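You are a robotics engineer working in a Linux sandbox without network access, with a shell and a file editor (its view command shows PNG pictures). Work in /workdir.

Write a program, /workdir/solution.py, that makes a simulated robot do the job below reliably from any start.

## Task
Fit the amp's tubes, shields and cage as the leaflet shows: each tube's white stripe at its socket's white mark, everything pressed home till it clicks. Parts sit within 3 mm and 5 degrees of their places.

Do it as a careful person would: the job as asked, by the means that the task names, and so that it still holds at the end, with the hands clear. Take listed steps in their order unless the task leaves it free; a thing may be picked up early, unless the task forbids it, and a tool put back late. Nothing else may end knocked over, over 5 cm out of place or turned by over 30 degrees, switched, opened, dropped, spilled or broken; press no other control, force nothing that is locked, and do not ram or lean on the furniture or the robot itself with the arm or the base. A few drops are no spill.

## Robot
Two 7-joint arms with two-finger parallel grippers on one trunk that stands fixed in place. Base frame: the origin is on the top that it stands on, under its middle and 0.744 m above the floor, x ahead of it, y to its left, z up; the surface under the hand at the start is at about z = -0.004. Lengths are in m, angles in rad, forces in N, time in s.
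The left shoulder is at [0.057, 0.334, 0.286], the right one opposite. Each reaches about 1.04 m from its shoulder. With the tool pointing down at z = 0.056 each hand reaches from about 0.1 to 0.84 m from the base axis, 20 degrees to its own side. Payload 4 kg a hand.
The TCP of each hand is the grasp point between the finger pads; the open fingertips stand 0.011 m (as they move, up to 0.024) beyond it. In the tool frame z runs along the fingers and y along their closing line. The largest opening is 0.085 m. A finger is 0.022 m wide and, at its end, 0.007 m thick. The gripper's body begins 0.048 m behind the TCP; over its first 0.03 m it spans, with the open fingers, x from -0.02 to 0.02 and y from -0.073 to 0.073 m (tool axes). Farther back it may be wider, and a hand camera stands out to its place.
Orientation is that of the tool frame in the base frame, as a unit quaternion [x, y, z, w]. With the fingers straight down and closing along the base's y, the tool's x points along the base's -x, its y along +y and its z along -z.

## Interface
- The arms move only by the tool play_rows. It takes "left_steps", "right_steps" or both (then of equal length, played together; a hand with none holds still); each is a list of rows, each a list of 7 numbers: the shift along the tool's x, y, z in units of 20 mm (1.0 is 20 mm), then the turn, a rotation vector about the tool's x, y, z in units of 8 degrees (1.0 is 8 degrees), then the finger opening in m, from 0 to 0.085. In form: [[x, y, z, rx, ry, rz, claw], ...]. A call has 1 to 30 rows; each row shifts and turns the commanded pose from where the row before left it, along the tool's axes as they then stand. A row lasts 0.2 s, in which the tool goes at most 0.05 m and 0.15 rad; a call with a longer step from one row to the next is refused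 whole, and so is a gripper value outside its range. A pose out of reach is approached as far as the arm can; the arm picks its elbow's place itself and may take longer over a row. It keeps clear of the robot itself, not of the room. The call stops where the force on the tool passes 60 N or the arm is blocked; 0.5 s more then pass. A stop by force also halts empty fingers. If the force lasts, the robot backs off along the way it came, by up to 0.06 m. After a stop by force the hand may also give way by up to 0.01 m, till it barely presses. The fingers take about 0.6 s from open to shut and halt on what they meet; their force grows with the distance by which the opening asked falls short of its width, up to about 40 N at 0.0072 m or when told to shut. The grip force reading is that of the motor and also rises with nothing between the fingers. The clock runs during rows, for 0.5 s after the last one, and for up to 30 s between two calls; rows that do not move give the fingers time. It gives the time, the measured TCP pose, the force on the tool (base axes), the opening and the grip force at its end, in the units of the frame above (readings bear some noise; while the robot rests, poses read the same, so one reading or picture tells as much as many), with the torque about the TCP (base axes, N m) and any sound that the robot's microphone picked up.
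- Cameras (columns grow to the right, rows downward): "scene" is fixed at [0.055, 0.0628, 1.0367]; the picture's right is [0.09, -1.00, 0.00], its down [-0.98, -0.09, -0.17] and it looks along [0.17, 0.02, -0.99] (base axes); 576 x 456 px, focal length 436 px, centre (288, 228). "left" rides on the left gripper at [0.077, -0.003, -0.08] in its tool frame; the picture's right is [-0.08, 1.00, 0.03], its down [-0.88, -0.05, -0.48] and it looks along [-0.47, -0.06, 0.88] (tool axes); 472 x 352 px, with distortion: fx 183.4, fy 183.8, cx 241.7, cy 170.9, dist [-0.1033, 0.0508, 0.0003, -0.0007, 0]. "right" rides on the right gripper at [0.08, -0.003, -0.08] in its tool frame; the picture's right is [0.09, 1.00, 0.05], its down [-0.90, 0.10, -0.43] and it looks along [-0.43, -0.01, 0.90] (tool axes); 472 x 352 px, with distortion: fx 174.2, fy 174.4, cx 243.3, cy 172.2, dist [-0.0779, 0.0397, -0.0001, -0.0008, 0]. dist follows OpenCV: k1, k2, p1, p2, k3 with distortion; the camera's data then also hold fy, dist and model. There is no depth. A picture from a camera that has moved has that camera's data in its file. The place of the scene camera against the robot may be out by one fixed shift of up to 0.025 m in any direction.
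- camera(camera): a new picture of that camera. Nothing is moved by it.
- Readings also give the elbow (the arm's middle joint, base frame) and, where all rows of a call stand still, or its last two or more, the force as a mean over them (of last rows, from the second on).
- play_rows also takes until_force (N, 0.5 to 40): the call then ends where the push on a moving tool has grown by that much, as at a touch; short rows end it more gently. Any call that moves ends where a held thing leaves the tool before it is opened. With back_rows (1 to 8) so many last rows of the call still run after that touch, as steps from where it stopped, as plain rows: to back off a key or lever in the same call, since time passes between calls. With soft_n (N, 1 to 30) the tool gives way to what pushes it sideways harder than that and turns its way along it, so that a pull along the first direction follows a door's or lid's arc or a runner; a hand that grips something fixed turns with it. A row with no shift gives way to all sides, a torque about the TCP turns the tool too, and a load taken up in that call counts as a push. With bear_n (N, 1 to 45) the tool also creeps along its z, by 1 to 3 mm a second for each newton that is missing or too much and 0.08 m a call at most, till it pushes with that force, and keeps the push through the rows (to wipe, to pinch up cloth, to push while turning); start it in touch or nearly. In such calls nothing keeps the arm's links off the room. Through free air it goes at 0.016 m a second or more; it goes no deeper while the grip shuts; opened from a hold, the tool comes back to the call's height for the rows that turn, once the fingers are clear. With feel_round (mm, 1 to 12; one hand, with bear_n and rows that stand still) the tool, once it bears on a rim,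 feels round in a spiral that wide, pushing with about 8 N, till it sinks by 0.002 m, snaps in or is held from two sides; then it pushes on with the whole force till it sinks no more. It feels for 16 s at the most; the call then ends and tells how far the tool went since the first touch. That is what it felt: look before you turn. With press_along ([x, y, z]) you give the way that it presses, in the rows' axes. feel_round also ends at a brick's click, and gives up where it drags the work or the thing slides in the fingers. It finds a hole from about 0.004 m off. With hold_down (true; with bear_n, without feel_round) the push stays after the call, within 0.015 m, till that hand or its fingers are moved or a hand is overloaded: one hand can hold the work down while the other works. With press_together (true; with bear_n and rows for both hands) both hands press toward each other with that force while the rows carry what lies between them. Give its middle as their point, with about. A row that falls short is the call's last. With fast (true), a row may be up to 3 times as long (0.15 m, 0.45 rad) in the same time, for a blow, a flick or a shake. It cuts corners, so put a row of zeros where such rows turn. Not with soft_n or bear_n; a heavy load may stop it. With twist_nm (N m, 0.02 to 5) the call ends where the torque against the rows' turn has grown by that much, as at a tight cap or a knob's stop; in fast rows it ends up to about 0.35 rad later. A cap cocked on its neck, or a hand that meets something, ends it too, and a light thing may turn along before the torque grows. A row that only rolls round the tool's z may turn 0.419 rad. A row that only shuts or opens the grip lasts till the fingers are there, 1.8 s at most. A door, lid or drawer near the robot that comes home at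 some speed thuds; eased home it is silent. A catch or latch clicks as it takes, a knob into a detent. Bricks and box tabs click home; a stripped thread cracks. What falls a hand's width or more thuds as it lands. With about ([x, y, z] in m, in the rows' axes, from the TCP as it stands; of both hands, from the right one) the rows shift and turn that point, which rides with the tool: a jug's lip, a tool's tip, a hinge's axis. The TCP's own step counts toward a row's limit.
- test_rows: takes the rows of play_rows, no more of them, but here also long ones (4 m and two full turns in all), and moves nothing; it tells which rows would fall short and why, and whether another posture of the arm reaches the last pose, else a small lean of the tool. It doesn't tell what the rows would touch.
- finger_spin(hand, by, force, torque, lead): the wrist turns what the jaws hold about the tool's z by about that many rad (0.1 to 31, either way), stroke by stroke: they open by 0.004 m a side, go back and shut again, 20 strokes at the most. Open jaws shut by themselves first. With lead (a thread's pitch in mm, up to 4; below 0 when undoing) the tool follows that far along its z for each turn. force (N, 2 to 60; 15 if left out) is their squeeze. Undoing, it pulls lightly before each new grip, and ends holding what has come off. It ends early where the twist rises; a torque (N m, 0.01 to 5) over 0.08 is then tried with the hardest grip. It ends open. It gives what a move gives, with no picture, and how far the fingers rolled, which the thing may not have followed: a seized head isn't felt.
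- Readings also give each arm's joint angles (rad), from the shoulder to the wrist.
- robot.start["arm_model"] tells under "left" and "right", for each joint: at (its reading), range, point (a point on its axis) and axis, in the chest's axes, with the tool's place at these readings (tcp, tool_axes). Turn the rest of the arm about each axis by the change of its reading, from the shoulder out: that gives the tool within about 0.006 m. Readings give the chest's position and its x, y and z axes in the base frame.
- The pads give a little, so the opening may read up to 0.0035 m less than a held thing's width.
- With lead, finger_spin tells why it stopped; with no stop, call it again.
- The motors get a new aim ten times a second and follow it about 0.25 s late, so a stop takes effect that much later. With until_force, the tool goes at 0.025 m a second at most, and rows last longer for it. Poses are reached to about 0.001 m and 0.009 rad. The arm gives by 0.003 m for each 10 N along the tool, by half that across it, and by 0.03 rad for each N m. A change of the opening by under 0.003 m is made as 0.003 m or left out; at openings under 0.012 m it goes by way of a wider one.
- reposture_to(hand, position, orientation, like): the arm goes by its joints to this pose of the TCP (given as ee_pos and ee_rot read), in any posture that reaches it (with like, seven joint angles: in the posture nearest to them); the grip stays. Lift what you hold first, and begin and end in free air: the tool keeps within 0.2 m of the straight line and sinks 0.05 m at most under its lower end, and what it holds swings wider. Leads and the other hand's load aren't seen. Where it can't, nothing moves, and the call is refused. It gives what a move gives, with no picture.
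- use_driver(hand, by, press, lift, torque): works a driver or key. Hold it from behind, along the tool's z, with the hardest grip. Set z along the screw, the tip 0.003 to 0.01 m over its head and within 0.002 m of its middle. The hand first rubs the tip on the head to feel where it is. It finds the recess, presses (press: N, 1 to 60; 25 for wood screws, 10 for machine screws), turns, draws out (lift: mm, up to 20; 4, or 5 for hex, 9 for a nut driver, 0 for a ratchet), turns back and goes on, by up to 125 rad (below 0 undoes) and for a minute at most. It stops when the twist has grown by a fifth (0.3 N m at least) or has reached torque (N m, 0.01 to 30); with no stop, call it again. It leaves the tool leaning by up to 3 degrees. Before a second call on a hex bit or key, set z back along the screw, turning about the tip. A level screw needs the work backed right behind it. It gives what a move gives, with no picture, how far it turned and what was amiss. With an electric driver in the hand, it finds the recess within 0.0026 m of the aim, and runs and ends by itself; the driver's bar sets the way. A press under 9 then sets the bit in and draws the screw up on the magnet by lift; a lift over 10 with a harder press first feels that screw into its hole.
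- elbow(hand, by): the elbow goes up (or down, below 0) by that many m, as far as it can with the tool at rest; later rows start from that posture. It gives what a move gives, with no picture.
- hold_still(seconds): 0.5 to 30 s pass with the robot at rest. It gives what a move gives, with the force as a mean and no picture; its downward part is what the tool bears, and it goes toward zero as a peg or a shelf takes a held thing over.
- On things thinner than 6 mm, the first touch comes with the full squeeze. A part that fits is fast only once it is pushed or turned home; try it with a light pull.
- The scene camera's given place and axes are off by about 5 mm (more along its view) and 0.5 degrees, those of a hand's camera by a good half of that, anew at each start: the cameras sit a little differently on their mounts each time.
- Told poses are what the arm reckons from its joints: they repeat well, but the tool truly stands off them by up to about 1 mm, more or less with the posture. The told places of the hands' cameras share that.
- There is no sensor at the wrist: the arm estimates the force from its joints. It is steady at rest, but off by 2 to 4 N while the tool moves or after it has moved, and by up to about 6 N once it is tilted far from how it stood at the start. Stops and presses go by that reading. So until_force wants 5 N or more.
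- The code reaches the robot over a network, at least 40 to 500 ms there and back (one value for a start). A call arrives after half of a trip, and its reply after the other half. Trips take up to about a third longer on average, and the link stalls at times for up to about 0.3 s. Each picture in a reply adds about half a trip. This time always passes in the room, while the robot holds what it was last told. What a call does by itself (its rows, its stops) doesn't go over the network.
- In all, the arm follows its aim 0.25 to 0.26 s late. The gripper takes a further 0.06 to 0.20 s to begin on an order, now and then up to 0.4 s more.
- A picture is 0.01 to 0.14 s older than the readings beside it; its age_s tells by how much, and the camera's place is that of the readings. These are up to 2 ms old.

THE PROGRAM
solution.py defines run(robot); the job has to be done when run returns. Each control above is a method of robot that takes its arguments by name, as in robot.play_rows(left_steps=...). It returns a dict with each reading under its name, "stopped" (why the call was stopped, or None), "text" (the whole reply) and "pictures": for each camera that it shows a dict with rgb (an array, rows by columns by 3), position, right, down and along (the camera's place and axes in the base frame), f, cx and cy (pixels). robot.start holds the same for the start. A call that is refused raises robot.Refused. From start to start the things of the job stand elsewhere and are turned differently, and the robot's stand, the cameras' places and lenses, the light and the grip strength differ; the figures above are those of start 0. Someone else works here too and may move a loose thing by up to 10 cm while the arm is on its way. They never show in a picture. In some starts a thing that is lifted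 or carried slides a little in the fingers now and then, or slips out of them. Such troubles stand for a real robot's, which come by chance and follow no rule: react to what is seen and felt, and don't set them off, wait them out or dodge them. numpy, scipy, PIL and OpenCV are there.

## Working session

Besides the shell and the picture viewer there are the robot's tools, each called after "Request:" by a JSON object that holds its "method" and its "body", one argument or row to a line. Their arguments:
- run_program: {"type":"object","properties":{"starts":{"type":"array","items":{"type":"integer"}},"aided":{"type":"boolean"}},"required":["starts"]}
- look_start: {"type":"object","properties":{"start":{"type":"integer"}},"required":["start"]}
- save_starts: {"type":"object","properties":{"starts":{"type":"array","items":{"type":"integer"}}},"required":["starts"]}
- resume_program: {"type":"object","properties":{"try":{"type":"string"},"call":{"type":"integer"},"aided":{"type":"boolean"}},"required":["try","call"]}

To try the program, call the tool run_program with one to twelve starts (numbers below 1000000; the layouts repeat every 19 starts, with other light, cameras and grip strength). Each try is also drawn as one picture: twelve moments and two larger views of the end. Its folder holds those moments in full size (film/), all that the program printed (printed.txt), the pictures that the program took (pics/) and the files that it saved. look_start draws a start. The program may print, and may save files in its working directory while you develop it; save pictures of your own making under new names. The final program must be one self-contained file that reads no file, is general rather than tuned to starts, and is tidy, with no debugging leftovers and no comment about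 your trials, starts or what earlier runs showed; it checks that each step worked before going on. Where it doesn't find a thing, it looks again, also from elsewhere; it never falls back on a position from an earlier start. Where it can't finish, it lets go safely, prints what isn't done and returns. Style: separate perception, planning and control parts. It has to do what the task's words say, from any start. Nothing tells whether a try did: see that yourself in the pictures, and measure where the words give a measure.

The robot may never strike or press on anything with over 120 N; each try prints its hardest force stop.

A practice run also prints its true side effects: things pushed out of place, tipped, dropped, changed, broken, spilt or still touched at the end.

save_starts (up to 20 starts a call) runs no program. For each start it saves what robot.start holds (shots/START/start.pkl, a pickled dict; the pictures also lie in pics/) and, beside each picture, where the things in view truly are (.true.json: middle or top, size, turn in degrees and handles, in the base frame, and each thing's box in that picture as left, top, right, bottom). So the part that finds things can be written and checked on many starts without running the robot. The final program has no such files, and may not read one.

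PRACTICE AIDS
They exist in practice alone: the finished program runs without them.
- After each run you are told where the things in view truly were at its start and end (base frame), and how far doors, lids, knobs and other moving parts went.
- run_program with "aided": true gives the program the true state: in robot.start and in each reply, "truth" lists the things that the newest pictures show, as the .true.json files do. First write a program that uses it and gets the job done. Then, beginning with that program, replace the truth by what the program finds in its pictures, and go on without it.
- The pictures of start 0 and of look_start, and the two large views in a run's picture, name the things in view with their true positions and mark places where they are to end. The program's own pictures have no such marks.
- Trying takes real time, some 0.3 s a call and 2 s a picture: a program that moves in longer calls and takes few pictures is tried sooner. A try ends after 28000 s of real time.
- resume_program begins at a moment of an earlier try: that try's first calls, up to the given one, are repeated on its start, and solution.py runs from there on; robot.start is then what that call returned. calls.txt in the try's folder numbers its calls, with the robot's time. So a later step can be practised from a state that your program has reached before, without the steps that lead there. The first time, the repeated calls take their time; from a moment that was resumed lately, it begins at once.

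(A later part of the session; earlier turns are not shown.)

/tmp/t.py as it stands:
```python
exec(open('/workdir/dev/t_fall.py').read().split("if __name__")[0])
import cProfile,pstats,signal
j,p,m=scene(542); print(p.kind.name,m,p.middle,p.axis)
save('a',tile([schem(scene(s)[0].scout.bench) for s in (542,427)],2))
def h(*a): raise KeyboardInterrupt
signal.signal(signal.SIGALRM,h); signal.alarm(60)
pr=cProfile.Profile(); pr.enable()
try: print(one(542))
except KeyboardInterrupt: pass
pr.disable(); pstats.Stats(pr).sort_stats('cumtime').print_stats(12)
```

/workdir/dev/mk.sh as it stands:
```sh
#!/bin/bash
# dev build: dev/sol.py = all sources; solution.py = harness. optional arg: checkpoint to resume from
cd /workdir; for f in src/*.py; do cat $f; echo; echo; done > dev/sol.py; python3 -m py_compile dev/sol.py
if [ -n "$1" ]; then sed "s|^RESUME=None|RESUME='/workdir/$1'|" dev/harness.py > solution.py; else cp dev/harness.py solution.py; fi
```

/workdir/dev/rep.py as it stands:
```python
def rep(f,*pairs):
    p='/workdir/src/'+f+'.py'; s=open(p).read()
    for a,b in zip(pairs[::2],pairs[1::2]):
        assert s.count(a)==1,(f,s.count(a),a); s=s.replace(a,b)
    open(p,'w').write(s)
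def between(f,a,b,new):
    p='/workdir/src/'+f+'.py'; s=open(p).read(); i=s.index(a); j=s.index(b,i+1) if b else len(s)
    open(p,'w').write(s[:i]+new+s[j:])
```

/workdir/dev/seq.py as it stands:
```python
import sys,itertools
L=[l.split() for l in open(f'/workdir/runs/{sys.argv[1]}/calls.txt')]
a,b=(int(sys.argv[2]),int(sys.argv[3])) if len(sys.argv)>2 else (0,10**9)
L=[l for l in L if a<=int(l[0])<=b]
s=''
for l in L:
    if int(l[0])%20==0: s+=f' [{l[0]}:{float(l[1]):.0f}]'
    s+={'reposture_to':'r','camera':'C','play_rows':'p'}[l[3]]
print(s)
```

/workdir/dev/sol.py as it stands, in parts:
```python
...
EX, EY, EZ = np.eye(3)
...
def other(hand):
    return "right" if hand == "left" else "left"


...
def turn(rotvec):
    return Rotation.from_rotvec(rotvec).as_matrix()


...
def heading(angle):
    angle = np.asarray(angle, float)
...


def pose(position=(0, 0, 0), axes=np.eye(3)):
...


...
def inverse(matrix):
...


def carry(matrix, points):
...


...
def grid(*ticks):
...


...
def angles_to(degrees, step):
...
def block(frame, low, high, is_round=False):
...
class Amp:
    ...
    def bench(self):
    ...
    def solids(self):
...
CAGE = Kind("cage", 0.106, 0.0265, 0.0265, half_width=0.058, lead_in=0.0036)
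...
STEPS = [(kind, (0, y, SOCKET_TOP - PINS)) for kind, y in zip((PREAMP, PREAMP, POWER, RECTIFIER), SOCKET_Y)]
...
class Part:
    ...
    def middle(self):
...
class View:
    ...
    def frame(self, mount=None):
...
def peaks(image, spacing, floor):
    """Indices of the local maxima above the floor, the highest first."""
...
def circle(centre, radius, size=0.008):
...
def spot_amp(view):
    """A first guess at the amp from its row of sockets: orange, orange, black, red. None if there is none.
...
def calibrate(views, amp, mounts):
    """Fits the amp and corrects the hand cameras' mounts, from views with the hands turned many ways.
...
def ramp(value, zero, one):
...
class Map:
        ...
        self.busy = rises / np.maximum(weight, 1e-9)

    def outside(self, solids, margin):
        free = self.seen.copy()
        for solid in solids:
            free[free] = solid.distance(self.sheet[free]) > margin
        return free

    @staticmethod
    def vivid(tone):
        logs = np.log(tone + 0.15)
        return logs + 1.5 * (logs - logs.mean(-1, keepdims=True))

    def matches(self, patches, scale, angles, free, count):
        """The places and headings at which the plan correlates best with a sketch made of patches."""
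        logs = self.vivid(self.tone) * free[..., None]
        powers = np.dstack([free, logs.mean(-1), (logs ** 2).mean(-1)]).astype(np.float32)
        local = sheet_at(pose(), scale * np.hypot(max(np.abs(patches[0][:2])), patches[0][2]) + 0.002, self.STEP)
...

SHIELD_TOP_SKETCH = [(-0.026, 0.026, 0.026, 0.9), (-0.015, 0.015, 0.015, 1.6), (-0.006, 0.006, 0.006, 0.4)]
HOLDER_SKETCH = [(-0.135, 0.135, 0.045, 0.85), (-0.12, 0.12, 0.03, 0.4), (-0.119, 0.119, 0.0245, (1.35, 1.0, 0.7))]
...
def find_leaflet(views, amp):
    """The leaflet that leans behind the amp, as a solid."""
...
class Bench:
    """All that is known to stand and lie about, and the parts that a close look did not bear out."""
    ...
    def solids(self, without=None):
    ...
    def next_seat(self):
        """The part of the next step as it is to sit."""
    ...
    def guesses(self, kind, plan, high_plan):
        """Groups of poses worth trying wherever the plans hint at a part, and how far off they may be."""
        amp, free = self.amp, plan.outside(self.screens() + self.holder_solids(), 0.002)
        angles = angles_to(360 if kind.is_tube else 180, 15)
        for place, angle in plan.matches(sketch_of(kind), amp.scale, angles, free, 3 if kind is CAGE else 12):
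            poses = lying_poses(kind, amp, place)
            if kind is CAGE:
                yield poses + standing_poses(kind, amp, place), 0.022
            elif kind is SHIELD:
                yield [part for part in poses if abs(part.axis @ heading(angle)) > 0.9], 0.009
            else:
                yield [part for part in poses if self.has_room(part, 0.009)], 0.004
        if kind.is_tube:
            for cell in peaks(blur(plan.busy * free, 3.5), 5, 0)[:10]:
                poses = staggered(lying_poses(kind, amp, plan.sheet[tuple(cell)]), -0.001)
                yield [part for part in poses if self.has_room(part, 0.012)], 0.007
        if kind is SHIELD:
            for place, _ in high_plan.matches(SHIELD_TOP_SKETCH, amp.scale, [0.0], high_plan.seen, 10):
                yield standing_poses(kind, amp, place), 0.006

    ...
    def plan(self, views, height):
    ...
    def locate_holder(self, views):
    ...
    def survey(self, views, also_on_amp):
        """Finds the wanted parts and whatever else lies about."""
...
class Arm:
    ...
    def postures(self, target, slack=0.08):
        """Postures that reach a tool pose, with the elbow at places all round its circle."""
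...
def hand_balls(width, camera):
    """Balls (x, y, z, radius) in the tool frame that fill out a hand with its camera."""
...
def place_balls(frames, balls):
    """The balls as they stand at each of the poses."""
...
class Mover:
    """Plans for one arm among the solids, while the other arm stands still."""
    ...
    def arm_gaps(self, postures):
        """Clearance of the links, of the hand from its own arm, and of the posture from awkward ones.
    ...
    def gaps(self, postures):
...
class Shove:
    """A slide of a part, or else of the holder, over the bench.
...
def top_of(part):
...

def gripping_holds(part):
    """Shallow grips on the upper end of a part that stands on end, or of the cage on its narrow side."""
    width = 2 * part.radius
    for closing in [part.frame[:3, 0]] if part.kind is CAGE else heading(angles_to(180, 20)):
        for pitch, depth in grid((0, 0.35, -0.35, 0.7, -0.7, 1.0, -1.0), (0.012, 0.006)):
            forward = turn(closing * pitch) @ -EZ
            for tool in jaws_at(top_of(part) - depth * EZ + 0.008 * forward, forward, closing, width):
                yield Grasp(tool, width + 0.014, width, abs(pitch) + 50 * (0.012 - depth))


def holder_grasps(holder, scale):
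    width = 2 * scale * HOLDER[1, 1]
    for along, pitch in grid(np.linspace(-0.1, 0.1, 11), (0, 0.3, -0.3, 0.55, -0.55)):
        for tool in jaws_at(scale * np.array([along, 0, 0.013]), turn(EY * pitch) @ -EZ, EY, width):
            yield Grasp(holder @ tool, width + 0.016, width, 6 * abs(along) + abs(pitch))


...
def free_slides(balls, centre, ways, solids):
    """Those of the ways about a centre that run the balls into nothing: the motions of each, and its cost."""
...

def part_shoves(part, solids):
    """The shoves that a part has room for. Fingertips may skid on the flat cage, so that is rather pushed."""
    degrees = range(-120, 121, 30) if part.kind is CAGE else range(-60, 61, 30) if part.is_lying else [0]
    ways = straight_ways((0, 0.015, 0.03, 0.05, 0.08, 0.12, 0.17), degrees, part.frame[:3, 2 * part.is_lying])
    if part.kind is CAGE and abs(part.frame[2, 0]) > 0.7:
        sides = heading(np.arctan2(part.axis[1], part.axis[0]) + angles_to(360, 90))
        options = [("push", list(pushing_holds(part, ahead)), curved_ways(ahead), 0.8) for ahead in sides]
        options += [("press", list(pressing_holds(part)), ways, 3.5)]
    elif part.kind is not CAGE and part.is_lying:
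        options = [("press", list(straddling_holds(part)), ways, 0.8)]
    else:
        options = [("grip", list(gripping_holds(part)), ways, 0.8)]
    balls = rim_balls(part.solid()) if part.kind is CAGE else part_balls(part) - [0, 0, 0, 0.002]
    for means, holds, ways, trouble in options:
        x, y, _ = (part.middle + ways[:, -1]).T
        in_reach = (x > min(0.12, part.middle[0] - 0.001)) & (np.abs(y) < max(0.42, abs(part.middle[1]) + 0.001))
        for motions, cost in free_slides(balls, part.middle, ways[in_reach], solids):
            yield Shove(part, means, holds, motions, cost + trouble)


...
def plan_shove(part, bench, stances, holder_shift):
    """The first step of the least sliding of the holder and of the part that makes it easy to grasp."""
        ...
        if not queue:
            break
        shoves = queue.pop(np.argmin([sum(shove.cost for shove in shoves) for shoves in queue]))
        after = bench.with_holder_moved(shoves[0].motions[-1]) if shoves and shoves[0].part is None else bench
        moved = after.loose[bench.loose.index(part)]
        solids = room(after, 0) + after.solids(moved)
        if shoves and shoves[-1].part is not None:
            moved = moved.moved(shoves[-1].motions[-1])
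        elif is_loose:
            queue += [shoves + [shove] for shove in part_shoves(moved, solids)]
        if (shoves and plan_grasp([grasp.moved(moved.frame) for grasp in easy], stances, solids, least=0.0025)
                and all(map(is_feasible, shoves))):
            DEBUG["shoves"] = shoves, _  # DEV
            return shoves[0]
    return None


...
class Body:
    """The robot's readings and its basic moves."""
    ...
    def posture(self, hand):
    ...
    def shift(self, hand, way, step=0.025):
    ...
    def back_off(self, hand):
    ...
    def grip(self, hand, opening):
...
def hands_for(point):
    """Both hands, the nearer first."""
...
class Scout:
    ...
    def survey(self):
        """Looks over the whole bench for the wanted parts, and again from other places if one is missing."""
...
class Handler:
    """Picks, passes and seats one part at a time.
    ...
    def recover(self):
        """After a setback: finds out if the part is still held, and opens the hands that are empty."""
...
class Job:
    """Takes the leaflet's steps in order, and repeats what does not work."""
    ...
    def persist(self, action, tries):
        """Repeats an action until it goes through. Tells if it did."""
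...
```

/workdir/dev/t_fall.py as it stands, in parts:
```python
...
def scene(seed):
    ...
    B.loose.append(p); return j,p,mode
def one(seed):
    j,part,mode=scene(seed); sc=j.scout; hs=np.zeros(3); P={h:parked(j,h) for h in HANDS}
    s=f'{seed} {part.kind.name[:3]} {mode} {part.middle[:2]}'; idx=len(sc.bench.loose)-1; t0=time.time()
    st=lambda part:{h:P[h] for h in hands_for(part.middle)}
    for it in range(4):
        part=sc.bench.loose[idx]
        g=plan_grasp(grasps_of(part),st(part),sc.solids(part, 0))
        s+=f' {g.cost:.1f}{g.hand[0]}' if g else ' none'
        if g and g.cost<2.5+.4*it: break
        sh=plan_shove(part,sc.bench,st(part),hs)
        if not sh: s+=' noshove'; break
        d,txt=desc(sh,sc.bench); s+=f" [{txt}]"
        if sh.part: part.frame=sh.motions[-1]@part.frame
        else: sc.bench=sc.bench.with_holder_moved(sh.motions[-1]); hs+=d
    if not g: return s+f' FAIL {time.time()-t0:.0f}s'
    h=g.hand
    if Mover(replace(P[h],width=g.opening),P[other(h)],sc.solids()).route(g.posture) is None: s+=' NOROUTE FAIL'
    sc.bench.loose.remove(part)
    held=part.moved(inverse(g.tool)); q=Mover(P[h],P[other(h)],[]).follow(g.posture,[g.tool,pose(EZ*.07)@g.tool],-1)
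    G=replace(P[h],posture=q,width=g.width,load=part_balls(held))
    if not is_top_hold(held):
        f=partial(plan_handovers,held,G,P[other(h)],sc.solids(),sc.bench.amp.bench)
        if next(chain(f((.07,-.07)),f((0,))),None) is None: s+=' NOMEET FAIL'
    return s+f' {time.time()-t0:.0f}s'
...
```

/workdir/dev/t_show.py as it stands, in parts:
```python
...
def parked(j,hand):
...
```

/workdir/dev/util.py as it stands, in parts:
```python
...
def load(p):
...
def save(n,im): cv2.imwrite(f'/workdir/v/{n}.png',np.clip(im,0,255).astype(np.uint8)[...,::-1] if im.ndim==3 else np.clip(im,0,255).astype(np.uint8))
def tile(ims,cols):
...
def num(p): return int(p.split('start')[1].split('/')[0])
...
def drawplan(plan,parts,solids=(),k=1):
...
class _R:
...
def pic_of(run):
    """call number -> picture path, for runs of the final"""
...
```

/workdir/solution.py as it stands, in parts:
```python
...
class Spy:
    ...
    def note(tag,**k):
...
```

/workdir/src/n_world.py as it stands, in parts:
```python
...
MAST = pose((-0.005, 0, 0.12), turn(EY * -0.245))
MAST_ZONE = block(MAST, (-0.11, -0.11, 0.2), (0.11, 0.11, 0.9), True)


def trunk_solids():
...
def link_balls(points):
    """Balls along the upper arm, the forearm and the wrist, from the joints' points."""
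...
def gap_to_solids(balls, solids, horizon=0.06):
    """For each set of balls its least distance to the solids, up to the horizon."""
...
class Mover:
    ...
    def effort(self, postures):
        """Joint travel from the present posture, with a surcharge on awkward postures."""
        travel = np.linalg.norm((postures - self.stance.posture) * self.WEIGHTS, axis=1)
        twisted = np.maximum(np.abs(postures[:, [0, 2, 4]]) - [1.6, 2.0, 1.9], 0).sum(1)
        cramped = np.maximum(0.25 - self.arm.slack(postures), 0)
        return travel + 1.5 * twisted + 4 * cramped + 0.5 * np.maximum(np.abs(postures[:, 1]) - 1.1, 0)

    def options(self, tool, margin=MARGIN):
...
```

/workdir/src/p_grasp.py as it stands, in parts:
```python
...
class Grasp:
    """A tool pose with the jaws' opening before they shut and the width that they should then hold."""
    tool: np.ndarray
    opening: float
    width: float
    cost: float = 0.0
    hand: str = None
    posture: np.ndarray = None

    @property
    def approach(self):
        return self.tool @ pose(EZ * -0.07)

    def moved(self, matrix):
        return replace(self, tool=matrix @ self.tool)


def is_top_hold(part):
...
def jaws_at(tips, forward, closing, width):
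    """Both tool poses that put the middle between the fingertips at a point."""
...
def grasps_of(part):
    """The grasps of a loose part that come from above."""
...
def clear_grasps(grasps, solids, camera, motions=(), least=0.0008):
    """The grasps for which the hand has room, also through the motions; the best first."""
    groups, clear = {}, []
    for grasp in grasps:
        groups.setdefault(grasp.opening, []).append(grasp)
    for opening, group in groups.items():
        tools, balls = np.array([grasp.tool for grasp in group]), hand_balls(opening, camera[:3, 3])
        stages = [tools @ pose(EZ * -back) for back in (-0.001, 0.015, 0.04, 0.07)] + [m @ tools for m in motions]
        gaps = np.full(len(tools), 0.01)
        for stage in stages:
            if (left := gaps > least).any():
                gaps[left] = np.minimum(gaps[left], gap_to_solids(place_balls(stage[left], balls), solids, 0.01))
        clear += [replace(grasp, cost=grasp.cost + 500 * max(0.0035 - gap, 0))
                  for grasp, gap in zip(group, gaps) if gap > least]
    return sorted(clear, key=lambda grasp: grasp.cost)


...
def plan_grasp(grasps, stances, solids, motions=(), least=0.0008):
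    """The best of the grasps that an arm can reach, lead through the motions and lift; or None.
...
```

View /workdir/v/a.png

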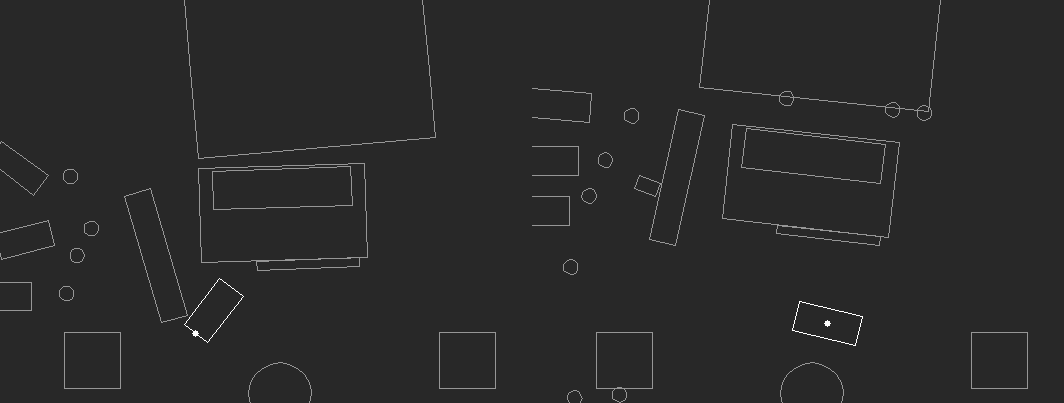

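```bash
cd /workdir && cat > /tmp/e4.py <<'EOF'
exec(open('/workdir/dev/rep.py').read())
between('q_shove','def gripping_holds(part):','def holder_grasps','''def gripping_holds(part):
    """Shallow grips on the upper end of a part that stands on end, or of the cage on its narrow side."""
    width, is_round = 2 * part.radius, part.kind is not CAGE
    for closing in heading(angles_to(180, 20)) if is_round else [part.frame[:3, 0]]:
        for aside, pitch, depth in grid([0] if is_round else (0, 0.04, -0.04), np.linspace(-1, 1, 7), (0.012, 0.006)):
            forward = turn(closing * pitch) @ -EZ
            tips = top_of(part) + aside * np.cross(EZ, closing) - depth * EZ + 0.008 * forward
            for tool in jaws_at(tips, forward, closing, width):
                yield Grasp(tool, width + 0.014, width, 15 * abs(aside) + abs(pitch) + 50 * (0.012 - depth))


''')
rep('q_shove','def part_shoves(part, solids):','def part_shoves(part, stances, solids):',
'''        for motions, cost in free_slides(balls, part.middle, ways[in_reach], solids):
            yield Shove(part, means, holds, motions, cost + trouble)
''','''        if plan_grasp(holds, stances, solids):
            for motions, cost in free_slides(balls, part.middle, ways[in_reach], solids):
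                yield Shove(part, means, holds, motions, cost + trouble)
''','''        elif is_loose:
            queue += [shoves + [shove] for shove in part_shoves(moved, solids)]
''','''        elif is_loose and not (shoves and part.kind is CAGE):
            queue += [shoves + [shove] for shove in part_shoves(moved, stances, solids)]
''')
EOF
python3 /tmp/e4.py; bash dev/mk.sh; timeout 200 python3 dev/t_fall.py 542 427 52 307; timeout 350 python3 dev/t_fall.py 543 800 > /tmp/fall.txt; wc -l /tmp/fall.txt; grep -c '\[.*:' /tmp/fall.txt; grep FAIL /tmp/fall.txt; grep noshove /tmp/fall.txt | grep -v FAIL; pkill -f t_fall
```

```text
190 /tmp/fall.txt
61
557 shi down [-0.02  0.25] 0.9l NOROUTE FAIL 62s
572 shi up [-0.    0.08] none noshove FAIL 0s
587 cag lie [ 0.18 -0.1 ] none [push:l 1.1 -1,20,-4] 0.9r NOROUTE FAIL NOMEET FAIL 66s
675 shi lie [ 0.41 -0.21] none noshove FAIL 0s
690 shi down [-0.01 -0.16] 0.9r NOROUTE FAIL 8s
720 cag lie [ 0.13 -0.02] 1.7l NOROUTE FAIL NOMEET FAIL 50s
725 pre lie [-0.06  0.22] 1.2r NOROUTE FAIL 5s
```

```bash
cd /workdir && sed -i 's/(542,427)\],2/(675,587,720,572)],2/; s/alarm(60)/alarm(40)/' /tmp/t.py && python3 /tmp/t.py | cut -c1-150 | grep -v nix
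```

```text
cage side [0.15 0.12 0.05] [ 0.79 -0.61  0.  ]
         17762842 function calls (17721870 primitive calls) in 39.999 seconds

   Ordered by: cumulative time
   List reduced from 384 to 12 due to restriction <12>

   ncalls  tottime  percall  cumtime  percall filename:lineno(function)
        1    0.000    0.000   40.000   40.000 <string>:29(one)
        7    0.000    0.000   35.619    5.088 /workdir/src/n_world.py:193(route)
        7    0.167    0.024   35.504    5.072 /workdir/src/n_world.py:211(_search)
     4953    0.096    0.000   33.315    0.007 /workdir/src/n_world.py:199(is_clear)
61222/20260    0.028    0.000   33.266    0.002 {built-in method builtins.all}
    11603    0.039    0.000   32.876    0.003 /workdir/src/n_world.py:203(<genexpr>)
     6658    0.039    0.000   32.840    0.005 /workdir/src/n_world.py:159(gaps)
      601    0.000    0.000   32.249    0.054 {built-in method builtins.next}
        1    0.010    0.010   32.249   32.249 /workdir/src/p_grasp.py:189(plan_handovers)
    28716    3.436    0.000   23.270    0.001 /workdir/src/n_world.py:79(gap_to_solids)
   596693    8.181    0.000   17.882    0.000 /workdir/src/a_head.py:120(distance)
     6683    0.036    0.000   16.630    0.002 /workdir/src/n_world.py:154(hand_gaps)
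```

View /workdir/v/a.png

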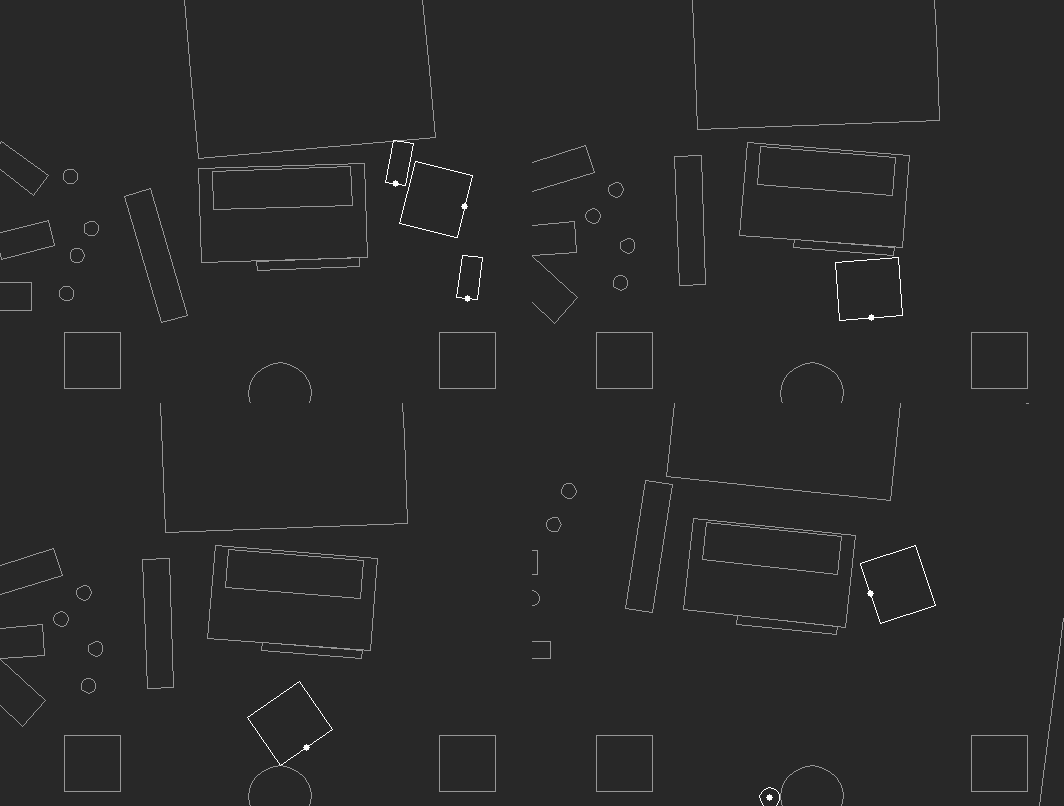

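```bash
cd /workdir && cat > /tmp/e5.py <<'EOF'
exec(open('/workdir/dev/rep.py').read())
rep('n_world','''MAST_ZONE = block(MAST, (-0.11, -0.11, 0.2), (0.11, 0.11, 0.9), True)
''','''MAST_ZONE = block(MAST, (-0.11, -0.11, 0.2), (0.11, 0.11, 0.9), True)
BEHIND_MAST = block(pose(), (-1, -0.02, 0), (-0.05, 0.02, 2))
''','''        return travel + 1.5 * twisted + 4 * cramped + 0.5 * np.maximum(np.abs(postures[:, 1]) - 1.1, 0)
''','''        leaning = np.maximum(np.abs(postures[:, 1]) - 1.1, 0)
        roundabout = gap_to_solids(link_balls(self.arm.forward(postures)[0]), [BEHIND_MAST]) < 0
        return travel + 1.5 * twisted + 4 * cramped + 0.5 * leaning + 35 * roundabout
''')
rep('q_shove','''        if (shoves and plan_grasp([grasp.moved(moved.frame) for grasp in easy], stances, solids, least=0.0025)
                and all(map(is_feasible, shoves))):
''','''        then = shoves and plan_grasp([grasp.moved(moved.frame) for grasp in easy], stances, solids, least=0.0025)
        if then and then.cost < 3.5 and all(map(is_feasible, shoves)):
''')
EOF
grep -q BEHIND_MAST src/n_world.py || python3 /tmp/e5.py; bash dev/mk.sh; timeout 500 python3 dev/t_fall.py 427 307 587 720 136 263 536 557 690 725 90 199 234 342 542; pkill -f t_fall
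```

```text
427 cag up [ 0.12 -0.03] none [grip:r 0.8 12,-9,30] 0.2r 1s
307 cag up [ 0.13 -0.26] none [grip:r 1.5 50,-4,0] 1.0l 1s
587 cag lie [ 0.18 -0.1 ] none [push:l 1.1 -1,20,-4] 0.9r NOROUTE FAIL NOMEET FAIL 74s
720 cag lie [ 0.13 -0.02] 5.2l [press:r 0.4 15,-3,0] 1.2l 2s
136 cag lie [ 0.18 -0.12] 5.1l [press:r 0.3 0,0,-30] 0.9r NOMEET FAIL 112s
263 cag lie [0.13 0.07] none [push:r 1.1 41,-44,0] 0.3l NOROUTE FAIL 6s
536 cag lie [ 0.17 -0.04] 1.4l NOROUTE FAIL 5s
557 shi down [-0.02  0.25] 0.9l NOROUTE FAIL 36s
690 shi down [-0.01 -0.16] 0.9r 1s
725 pre lie [-0.06  0.22] 1.2r NOROUTE FAIL 5s
90 shi lie [-0.06  0.19] 1.2r NOROUTE FAIL 12s
199 shi up [-0.06 -0.28] 1.0l NOROUTE FAIL 5s
234 shi down [-0.06 -0.12] 0.9r NOROUTE FAIL 94s
342 shi lie [-0.06 -0.21] 1.2l NOROUTE FAIL 6s
```

```bash
cd /workdir && cat > /tmp/t.py <<'EOF'
exec(open('/workdir/dev/t_fall.py').read().split('def one(seed)')[0])
for seed in (587,136,263,536,557,725,542):
    j,part,mode=scene(seed); sc=j.scout; P={h:parked(j,h) for h in HANDS}
    st={h:P[h] for h in hands_for(part.middle)}
    g=plan_grasp(grasps_of(part),st,sc.solids(part, 0))
    if not g or g.cost>2.5:
        sh=plan_shove(part,sc.bench,st,np.zeros(3)); part.frame=sh.motions[-1]@part.frame; g=plan_grasp(grasps_of(part),st,sc.solids(part, 0))
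    h=g.hand
    m=Mover(replace(P[h],width=g.opening),P[other(h)],sc.solids())
    pts=m.arm.forward(g.posture)[0][0]
    print(seed,h,g.posture,'z',g.tool[:3,2],'gap',m.gaps(g.posture[None])*100,m.arm_gaps(g.posture[None])*100,'elbow',pts[3],'wrist',pts[5],'tcp',g.tool[:3,3])
EOF
python3 /tmp/t.py
```

```text
587 right [ 0.02 -1.29 -2.1   2.23 -0.29  0.81 -1.92] z [ 0.87  0.01 -0.5 ] gap [0.79] [6.] elbow [-0.35 -0.35  0.4 ] wrist [-0.2  -0.14  0.22] tcp [ 0.13 -0.14  0.03]
136 right [ 0.16 -1.43 -1.91  2.23 -0.51  1.05 -1.7 ] z [ 0.86 -0.07 -0.5 ] gap [1.21] [5.95] elbow [-0.35 -0.41  0.34] wrist [-0.21 -0.15  0.22] tcp [ 0.12 -0.18  0.03]
263 left [ 1.33  1.16 -0.82  1.36  0.96  1.8   0.06] z [ 0.52  0.48 -0.71] gap [1.98] [2.11] elbow [ 0.16 -0.04  0.46] wrist [-0.03 -0.23  0.3 ] tcp [ 0.17 -0.05  0.03]
536 left [ 1.43  1.21 -0.8   1.14  1.05  1.87 -2.88] z [ 0.58  0.41 -0.71] gap [0.77] [0.77] elbow [ 0.12 -0.06  0.44] wrist [-0.06 -0.28  0.3 ] tcp [ 0.16 -0.12  0.03]
557 left [ 0.15 -1.23 -2.06  1.86 -0.4   1.57 -2.21] z [ 0.81  0.3  -0.5 ] gap [3.94] [6.] elbow [-0.33  0.4   0.42] wrist [-0.33  0.14  0.25] tcp [-0.03  0.25  0.06]
725 right [ 1.32  1.12 -1.13  1.27  1.    1.33 -0.1 ] z [ 0.  0. -1.] gap [2.] [2.] elbow [0.16 0.03 0.47] wrist [-0.07  0.23  0.4 ] tcp [-0.07  0.23  0.02]
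542 right [-1.8  -1.14  2.03  1.2   1.06  1.96  0.12] z [ 0.45 -0.35 -0.82] gap [1.71] [1.71] elbow [0.13 0.04 0.47] wrist [-0.09  0.26  0.41] tcp [0.08 0.12 0.09]
```

```bash
cd /workdir && cat > /tmp/e6.py <<'EOF'
exec(open('/workdir/dev/rep.py').read())
rep('n_world','''BEHIND_MAST = block(pose(), (-1, -0.02, 0), (-0.05, 0.02, 2))
''','','''        leaning = np.maximum(np.abs(postures[:, 1]) - 1.1, 0)
        roundabout = gap_to_solids(link_balls(self.arm.forward(postures)[0]), [BEHIND_MAST]) < 0
        return travel + 1.5 * twisted + 4 * cramped + 0.5 * leaning + 35 * roundabout
''','''        return travel + 1.5 * twisted + 4 * cramped + 0.5 * np.maximum(np.abs(postures[:, 1]) - 1.1, 0)
''')
rep('p_grasp','''    def moved(self, matrix):
        return replace(self, tool=matrix @ self.tool)
''','''    @property
    def backhand(self):
        """From 0 to 1: how far the wrist has to go behind the robot's mast, where ways are narrow."""
        return ramp(carry(self.tool, EZ * -0.38)[0], 0.03, -0.05)

    def moved(self, matrix):
        return replace(self, tool=matrix @ self.tool)
''','cost=grasp.cost + 500 * max(0.0035 - gap, 0))','cost=grasp.cost + 500 * max(0.0035 - gap, 0) + 3 * grasp.backhand)')
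rep('q_shove','then.cost < 3.5','then.cost < 2.9')
EOF
python3 /tmp/e6.py; bash dev/mk.sh; timeout 300 python3 dev/t_fall.py 427 307 587 720 136 263 536 557 690 725 90 199 234 342 542; pkill -f t_fall; python3 dev/t_pick.py
```

```text
427 cag up [ 0.12 -0.03] none [grip:r 0.8 12,-9,30] 0.2r 1s
307 cag up [ 0.13 -0.26] none [grip:r 1.5 50,-4,0] 1.0l 1s
587 cag lie [ 0.18 -0.1 ] none [press:r 0.6 -50,-4,-120] 0.9r 4s
720 cag lie [ 0.13 -0.02] 4.7l [press:r 0.4 3,-15,60] 1.2l 2s
136 cag lie [ 0.18 -0.12] 4.6l [press:r 0.6 -34,72,60] 1.3l 5s
263 cag lie [0.13 0.07] none [push:r 2.0 41,-44,0] 1.4l NOROUTE FAIL 5s
536 cag lie [ 0.17 -0.04] 3.4l [press:r 0.4 -49,-11,60] 1.1l 3s
557 shi down [-0.02  0.25] 3.9l [grip:l 3.9 12,-9,0] 0.9l 3s
690 shi down [-0.01 -0.16] 0.9r 1s
725 pre lie [-0.06  0.22] 4.2r [press:l 2.0 6,14,0] 2.4r 2s
90 shi lie [-0.06  0.19] 3.0r [press:r 2.2 5,-14,0] 2.9r 1s
199 shi up [-0.06 -0.28] 4.0l [grip:r 3.9 39,70,0] 2.9l 3s
234 shi down [-0.06 -0.12] 1.6l 1s
342 shi lie [-0.06 -0.21] 2.4l 1s
542 cag side [0.15 0.12] none [grip:l 0.2 10,-79,-60] 1.2r 5s
0  pre 2.9l [H:l 0.4 -18,3,0 1s] pre 0.2l cag NONE [push:r 0.2 -6,19,-8 1s] cag 1.2l
1  shi 2.2l
2  cag 1.6r
3 
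4  pre NONE [H:l 0.4 -17,-6,10 1s] pre 1.1r pow 3.4l [press:l 0.1 13,8,60 2s] pow 0.8l
5  rec 3.6l [H:l 0.3 3,18,0 1s] rec 0.3l cag NONE [push:r 0.3 -54,-26,0 1s] cag 0.6r
6  pre 2.4l
7 
8  pre 1.6l
9  pre NONE [press:l 0.8 -27,-14,0 1s] pre 1.0r pre NONE [press:l 0.5 44,-23,0 1s] pre 0.7l rec 3.6l [press:l 0.1 -50,-2,0 1s] rec 0.9l
10  pre 1.8r pre NONE [press:l 1.3 33,37,0 5s] pre 0.4l rec NONE [H:l 0.6 0,0,20 1s] rec 1.6r shi 2.4l
11  pre NONE [H:l 1.0 -13,12,-20 2s] pre 0.4l rec NONE [press:l 1.3 -80,-1,0 6s] rec 0.9l
12  pre 1.5r pre NONE [H:r 1.0 -2,-18,0 1s] pre 0.7l shi 1.9l cag NONE [push:r 0.4 -58,-13,24 1s] cag 0.7r
13  pre 1.6l rec NONE [H:l 1.0 18,1,0 1s] rec 0.2l
14 
15  pre 2.2l pow 4.1l [H:r 1.5 0,0,20 1s] pow 0.3l
16  pre 2.4l cag NONE [push:r 0.3 -77,16,32 1s] cag 0.2r
17  pre 4.1l [press:l 0.2 22,45,0 2s] pre 0.4l pow 2.5l rec 3.4l [H:l 0.2 0,0,-20 1s] rec 0.6l shi 2.2l
18  pre NONE [H:l 0.9 0,0,20 14s] pre NONE [press:l 1.3 15,-0,-60 10s] pre 0.4l rec 1.8l
20  pow NONE [press:l 0.7 -11,28,0 6s] pow 0.2l shi 2.2l
22 
28  pre NONE [press:l 0.8 -26,-14,0 1s] pre 1.0r pre NONE [H:l 0.9 -35,8,0 1s] pre 0.3l pow 3.2l [press:l 0.1 9,12,0 1s] pow 0.2l rec 3.1l [H:l 0.4 10,15,-10 1s] rec 0.8l
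```

```bash
cd /workdir && cat runs/033_start76/printed.txt | uniq -c | head -30; cat src/c_view.py | sed -n 1,150p; python3 dev/seq.py 033_start76 700 1100 | cut -c1-1500
```

```text
      1 Setback: the preamp tube is not where it was expected.
      1 Setback: lifting the shield was stopped: stopped in row 6 (left hand): the held thing left the tool; the commanded pose is now the measured one.
      1 The shield has slipped out of the left hand.
      1 Setback: the right arm was stopped: stopped (right hand): the held thing left the tool; the commanded pose is now the measured one.
      1 The shield has slipped out of the right hand.
      1 Setback: no shield is in sight.
      1 Setback: the shield is not where it was expected.
      1 Setback: no shield is in sight.
      1 Setback: lifting the shield was stopped: stopped in row 6 (right hand): the held thing left the tool; the commanded pose is now the measured one.
      1 The shield has slipped out of the right hand.
      1 Setback: there is no room to grasp the cage.
      3 Setback: the left arm refused a move: it found no way there; nothing moved.
      9 Setback: there is no room to grasp the cage.
      1 Setback: the left arm refused a move: it found no way there; nothing moved.
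      1 Setback: the right arm was stopped: stopped (right hand): the held thing left the tool; the commanded pose is now the measured one.
      1 The cage has slipped out of the right hand.
      1 All parts have clicked home.
# ======================================================================================
# Perception: pictures
# ======================================================================================

@lru_cache(64)
def mount_pose(*values):
    return pose(values[:3], turn(values[3:]))


class View:
    """A picture with its camera. `mount` corrects the told place of the camera.

    `drift` is how many pixels the whole picture may be off against the frame that it is used in.
    """

    def __init__(self, data, camera, mount=None):
        self.camera, self.tools, self.blockers = camera, {}, np.empty((0, 4))
        self.drift = 0.0
        self.rgb = np.asarray(data["rgb"])[..., :3].astype(np.uint8)
        axes = np.column_stack([data["right"], data["down"], data["along"]])
        self.told = pose(data["position"], Rotation.from_matrix(axes).as_matrix())
        self.mount = np.zeros(6) if mount is None else mount
        self.focal = np.array([data["f"], data.get("fy", data["f"])], float)
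        self.centre = np.array([data["cx"], data["cy"]], float)
        self.dist = np.array(data.get("dist", np.zeros(5)), float)

    def frame(self, mount=None):
        return self.told @ mount_pose(*(self.mount if mount is None else mount))

    @property
    def eye(self):
        return self.frame()[:3, 3]

    def project(self, points, mount=None):
        """Pixels of points; those behind the camera land far outside the picture."""
        local = carry(inverse(self.frame(mount)), points)
        depth = np.maximum(local[..., 2], 1e-4)
        x, y = (np.clip(local[..., i] / depth, -4, 4) for i in (0, 1))
        k1, k2, p1, p2, k3 = self.dist
        r2 = np.minimum(x * x + y * y, 5.0)
        gain = 1 + r2 * (k1 + r2 * (k2 + r2 * k3))
        bent = np.stack([x * gain + 2 * p1 * x * y + p2 * (r2 + 2 * x * x),
                         y * gain + 2 * p2 * x * y + p1 * (r2 + 2 * y * y)], -1)
        return np.where(local[..., 2:] > 0.01, bent * self.focal + self.centre, -1e3)

    def rays(self, pixels):
        matrix = np.array([[self.focal[0], 0, self.centre[0]],
                           [0, self.focal[1], self.centre[1]], [0, 0, 1]])
        flat = cv2.undistortPointsIter(np.asarray(pixels, float).reshape(-1, 1, 2), matrix, self.dist,
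                                       None, None, (cv2.TERM_CRITERIA_COUNT, 30, 0))[:, 0]
        return unit(np.column_stack([flat, np.ones(len(flat))])) @ self.frame()[:3, :3].T

    def inside(self, pixels, border=2):
        return ((pixels > border) & (pixels < np.array(self.rgb.shape[1::-1]) - 1 - border)).all(-1)

    @cached_property
    def robot_range(self):
        """For each pixel the distance to the robot's own arms and hands, or 9 m."""
        rows, columns = self.rgb.shape[:2]
        pixels = grid(np.arange(0.5, rows, 2), np.arange(0.5, columns, 2))[:, ::-1]
        rays = self.rays(pixels).astype(np.float32)
        nearest = np.full(len(rays), 9, np.float32)
        for ball in self.blockers:
            offset, radius = ball[:3] - self.eye, ball[3] + 0.002
            distance = np.linalg.norm(offset)
            if distance > radius + 0.002:
                hit = rays @ np.float32(offset) > np.sqrt(distance ** 2 - radius ** 2)
                nearest[hit] = np.minimum(nearest[hit], distance - radius)
        nearest = cv2.morphologyEx(nearest.reshape(-1, (columns + 1) // 2), cv2.MORPH_OPEN, disc(4))
        return cv2.resize(nearest, (columns, rows), interpolation=cv2.INTER_NEAREST)

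    def sees(self, points, solids=()):
        """Which points lie in the picture, hidden neither by the robot nor by the solids."""
        pixels = self.project(points)
        seen = self.inside(pixels) & (sample(self.robot_range, pixels) > np.linalg.norm(points - self.eye, axis=-1))
        if len(solids) and seen.any():
            low, high = points[seen].min(0), points[seen].max(0)
            shares = np.linspace(0, 1, 12)
            path = self.eye + shares[:, None] * ((low + high) / 2 - self.eye)
            cone = shares * np.linalg.norm(high - low) / 2 + np.linalg.norm(path[1] - path[0]) / 2
            for solid in solids:
                if (solid.distance(path) < cone).any():
                    seen[seen] = ~solid.hides(self.eye, points[seen])
        return seen

    @cached_property
    def tone(self):
        """The picture's colours as multiples of the bench top's, which removes cast and exposure."""
        bench = grid(np.arange(0, 0.56, 0.01), np.arange(-0.48, 0.5, 0.01), [0.0])
        pixels = self.project(bench[self.sees(bench)])
        colours = sample(self.rgb, pixels) if len(pixels) > 100 else self.rgb.reshape(-1, 3)
        colours = colours.astype(np.float32) + 2
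        level = colours.mean(1, keepdims=True)
        return (self.rgb.astype(np.float32) + 2) / (np.median(colours / level, axis=0) * np.median(level))

    def seen_from(self, hand):
        """The same view in the frame of a hand's tool as that stood."""
        view = copy(self)
        view.tone, view.robot_range = self.tone, self.robot_range
        view.told = inverse(self.tools[hand]) @ self.told
        view.drift = 0.0 if hand == self.camera else 1.5
        return view

    def colours(self, points, solids=()):
        """The colours at those of the points that are seen."""
        return sample(self.tone, self.project(points[self.sees(points, solids)]))

    def plan_view(self, sheet, solids=()):
        """The colours at the points of a sheet, and which of them are seen."""
        return sample(self.tone, self.project(sheet)), self.sees(sheet, solids)


def sheet_at(frame, reach, step):
    """A square of points in the frame's xy plane; the first index runs along x."""
    reach = np.broadcast_to(reach, 2)
    x, y = (np.arange(-round(r / step), round(r / step) + 1) * step for r in reach)
    return carry(frame, grid(x, y, [0.0])).reshape(len(x), len(y), 3)


def disc(radius):
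    return cv2.getStructuringElement(cv2.MORPH_ELLIPSE, (2 * radius + 1,) * 2)


def blur(image, sigma):
    return cv2.GaussianBlur(np.float32(image), (0, 0), sigma)


def correlate(image, kernel):
    return cv2.filter2D(np.float32(image), -1, np.float32(kernel), borderType=cv2.BORDER_CONSTANT)


def peaks(image, spacing, floor):
    """Indices of the local maxima above the floor, the highest first."""
    found = np.argwhere((image == ndimage.maximum_filter(image, 2 * spacing + 1)) & (image > floor))
    return found[np.argsort(-image[tuple(found.T)])]


def summit(before, middle, after):
    """Offset of the top of a parabola through three neighbouring values."""
    return np.clip(0.5 * (after - before) / np.maximum(2 * middle - before - after, 1e-9), -1, 1)


def sample(image, pixels):
    """Bilinear samples of an image; zero outside it."""
    shape = pixels.shape[:-1]
    flat = pixels.reshape(-1, 2).astype(np.float32)
    count = len(flat)
    flat = np.vstack([flat, np.zeros((-count % 512 or 512, 2), np.float32)]).reshape(-1, 512, 2)
    values = cv2.remap(image, flat, None, cv2.INTER_LINEAR)
    return values.reshape((-1,) + image.shape[2:])[:count].reshape(shape + image.shape[2:])
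 [700:1766]rCrCrprrCpppppprrrpp [720:1810]rCrCrrCrrCrrCrCrCrCr [740:1857]rCrrCrCrCrrCrCrrrCrr [760:1894]rCrrCrCrCrCrrCrrCrCr [780:1929]CrCrrCrCrCrprrCppppp [800:2003]prrrCrrrCCrrCCpppppp [820:2054]prprrpprrprCrCrrCrrC [840:2100]rrCrCrrCrCrrCrrCrCrC [860:2141]rrCrCrrCrCrrCrCrCrCr [880:2184]rCrrCrCrCrrrCrCrCrrC [900:2238]rrCrCrCrCrrrrrrCrCrr [920:2287]CrrCrrCrCrCrCrrCrCrC [940:2336]rCrCrCrCrCprprrCrCrr [960:2403]CrrCrrCrCrCrCrCrCrCr [980:2450]CrrrCrCrrCrCrrCrCrCr [1000:2498]rCrrCrrCrCrCrrrCrCrr [1020:2560]rCrCprprCrCrrCrrCrrC [1040:2614]rCrrCrCrrCrrCrCrCrrC [1060:2651]rCrrrCrrCrrCrCrCrCrr [1080:2683]CrrCrCrCrrCrrCrCrrCr [1100:2741]r
```

```bash
cd /workdir && cat > dev/t_re.py <<'EOF'
exec(open('/workdir/dev/util.py').read())
def rebuild(run):
    n=num(run+'/'); body=Body(_R(n)); P=pic_of(run)
    def view(c):
        v=load(P[c]); v.mount=body.mounts[v.camera]; tool=v.told@inverse(body.cameras[v.camera]); v.tools={v.camera:tool}
        v.blockers=place_balls(tool,hand_balls(OPEN,body.cameras[v.camera][:3,3]))[0]; return v
    cs=sorted(P); V=[view(c) for c in cs[:17]]
    amp=spot_amp(V[0]); amp=calibrate(V[5:17],amp,body.mounts)
    return Bench(amp,find_leaflet(V[:5],amp)),lambda a,b:[view(c) for c in cs if a<=c<b]
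def seat(B,k):
    while len(B.seated)<k: B.seated.append(B.next_seat())
EOF
cat > /tmp/t.py <<'EOF'
exec(open('/workdir/dev/t_re.py').read())
B,vs=rebuild('033_start76'); seat(B,5); V=vs(830,884); B.locate_holder(V); B.survey(V,True)
print([(p.kind.name,round(p.score,2),p.middle) for p in B.loose])
hp=B.plan(V,SHIELD.length); lp=B.plan(V,0.016)
pickle.dump((B,V),open('/tmp/s76.pkl','wb')) if 0 else None
save('a',tile([drawplan(lp,B.loose),drawplan(hp,B.loose)],2))
EOF
python3 /tmp/t.py
```

```text
[('cage', np.float64(0.5), array([ 0.4159, -0.2724,  0.0208]))]
```

View /workdir/v/a.png

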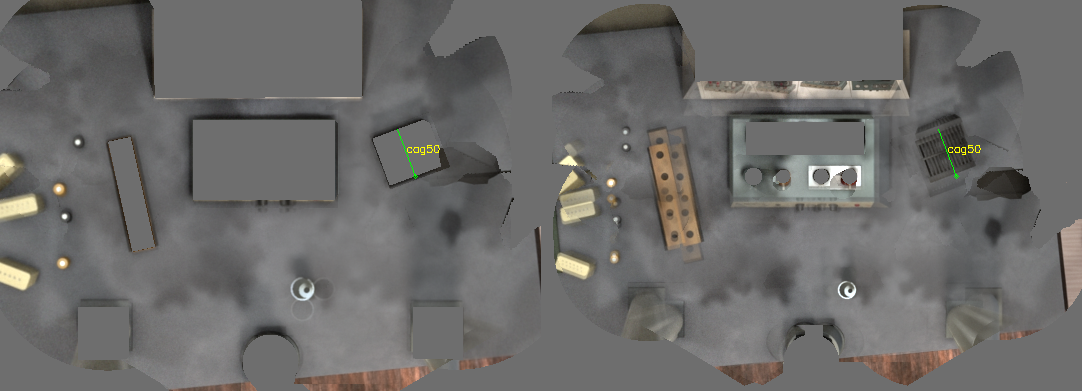

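```bash
cd /workdir && cat > /tmp/e7.py <<'EOF'
exec(open('/workdir/dev/rep.py').read())
rep('f_bench','''    @staticmethod
    def vivid(tone):''','''    def rings(self, radius, count):
        """The places round which the plan is busiest all along a circle."""
        around = [ndimage.shift(self.busy, way[:2] * radius / self.STEP, order=1) for way in heading(angles_to(360, 20))]
        return [self.sheet[tuple(cell)] for cell in peaks(np.percentile(around, 20, axis=0), 5, 0)[:count]]

    @staticmethod
    def vivid(tone):''','''            for place, _ in high_plan.matches(SHIELD_TOP_SKETCH, amp.scale, [0.0], high_plan.seen, 10):
                yield''','''            lids = [place for place, _ in high_plan.matches(LID_SKETCH, amp.scale, [0.0], high_plan.seen, 10)]
            for place in lids + high_plan.rings(amp.scale * SHIELD.radius, 8):
                yield''','SHIELD_TOP_SKETCH =','LID_SKETCH =')
EOF
python3 /tmp/e7.py; cat > /tmp/t.py <<'EOF'
exec(open('/workdir/dev/t_re.py').read())
B,vs=rebuild('033_start76'); seat(B,5)
for a,b in ((830,884),(884,950),(955,1020)):
    V=vs(a,b); B.locate_holder(V); B.survey(V,True)
    print([(p.kind.name,round(p.score,2),p.middle) for p in B.loose], [round(float(p.score),2) for p in DEBUG['found'] if p.kind is SHIELD][:5])
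    B.loose=[]; print(np.array(B.plan(V,SHIELD.length).rings(.0185,4))[:,:2].tolist())
EOF
python3 /tmp/t.py
```

```text
[('cage', np.float64(0.5), array([ 0.4159, -0.2724,  0.0208])), ('shield', np.float64(0.52), array([ 0.1406, -0.0707,  0.0322]))] [0.52, 0.28, 0.28, 0.19, 0.17]
[[0.14200000000000002, -0.07], [0.368, -0.02], [0.476, -0.28200000000000003], [0.442, -0.29]]
[('cage', np.float64(0.52), array([ 0.4161, -0.2722,  0.0208])), ('shield', np.float64(0.53), array([ 0.1409, -0.0704,  0.0322]))] [0.53, 0.19, 0.19, 0.16, 0.12]
[[0.14200000000000002, -0.07], [0.404, -0.25], [0.42600000000000005, -0.244], [0.368, -0.076]]
[('cage', np.float64(0.54), array([ 0.416 , -0.2721,  0.0208])), ('shield', np.float64(0.46), array([ 0.1409, -0.0706,  0.0322]))] [0.46, 0.46, 0.16, 0.15, 0.15]
[[0.14, -0.07], [0.436, -0.276], [0.402, -0.248], [0.41400000000000003, -0.244]]
```

```bash
cd /workdir && cat > dev/extra_drop.py <<'EOF'
def work(j):
    R=np.random.default_rng(int(abs(j.body.cameras['left'][0,3])*1e7))
    j.persist(j.scout.find_amp,4); H=j.handler; left=[99]; twins=[]
    _sw=sol.Body.swing; _gf=sol.Handler.grasp_for
    def drop():
        kind=H.held.kind; sol.note('DROP',kind=kind.name,at=H.held.moved(j.body.tool(H.hand)).middle)
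        if not any(k is kind for k,_ in twins): twins.extend((kind,p.middle) for p in j.scout.bench.loose if p.kind is kind)
        j.body.grip(H.hand,sol.OPEN); j.body.back_off(H.hand); raise StopIteration
    def swing(b,hand,*a,**k):
        _sw(b,hand,*a,**k)
        if hand==H.hand:
            left[0]-=1
            if left[0]<=0 and H.held.moved(b.tool(hand)).middle[2]<0.26: drop()
    sol.Body.swing=swing
    sol.Handler.grasp_for=lambda h,p:None if any(k is p.kind and np.linalg.norm(m-p.middle)<.02 for k,m in twins) else _gf(h,p)
    sol.Handler.line_up=lambda h,t:drop()
    S,C,P,Q=sol.SHIELD,sol.CAGE,sol.PREAMP,sol.POWER
    for kind in [C,C,C,S,S,S,S]:
        sol.STEPS.sort(key=lambda s:s[0] is not kind); left[0]=R.choice([1,1,2,2,3,4])
        try: j.persist(j.fit_next,8); print('GAVE UP',kind.name)
        except StopIteration: print('dropped',kind.name); left[0]=99; H.recover()
sol.Job.work=work
EOF
bash dev/mk.sh && sed -i -e '/^#EXTRA/r dev/extra_drop.py' solution.py && python3 -m py_compile solution.py; df -h /workdir | tail -1
```

```text
/dev/vda        252G   24G   58G  29% /
```

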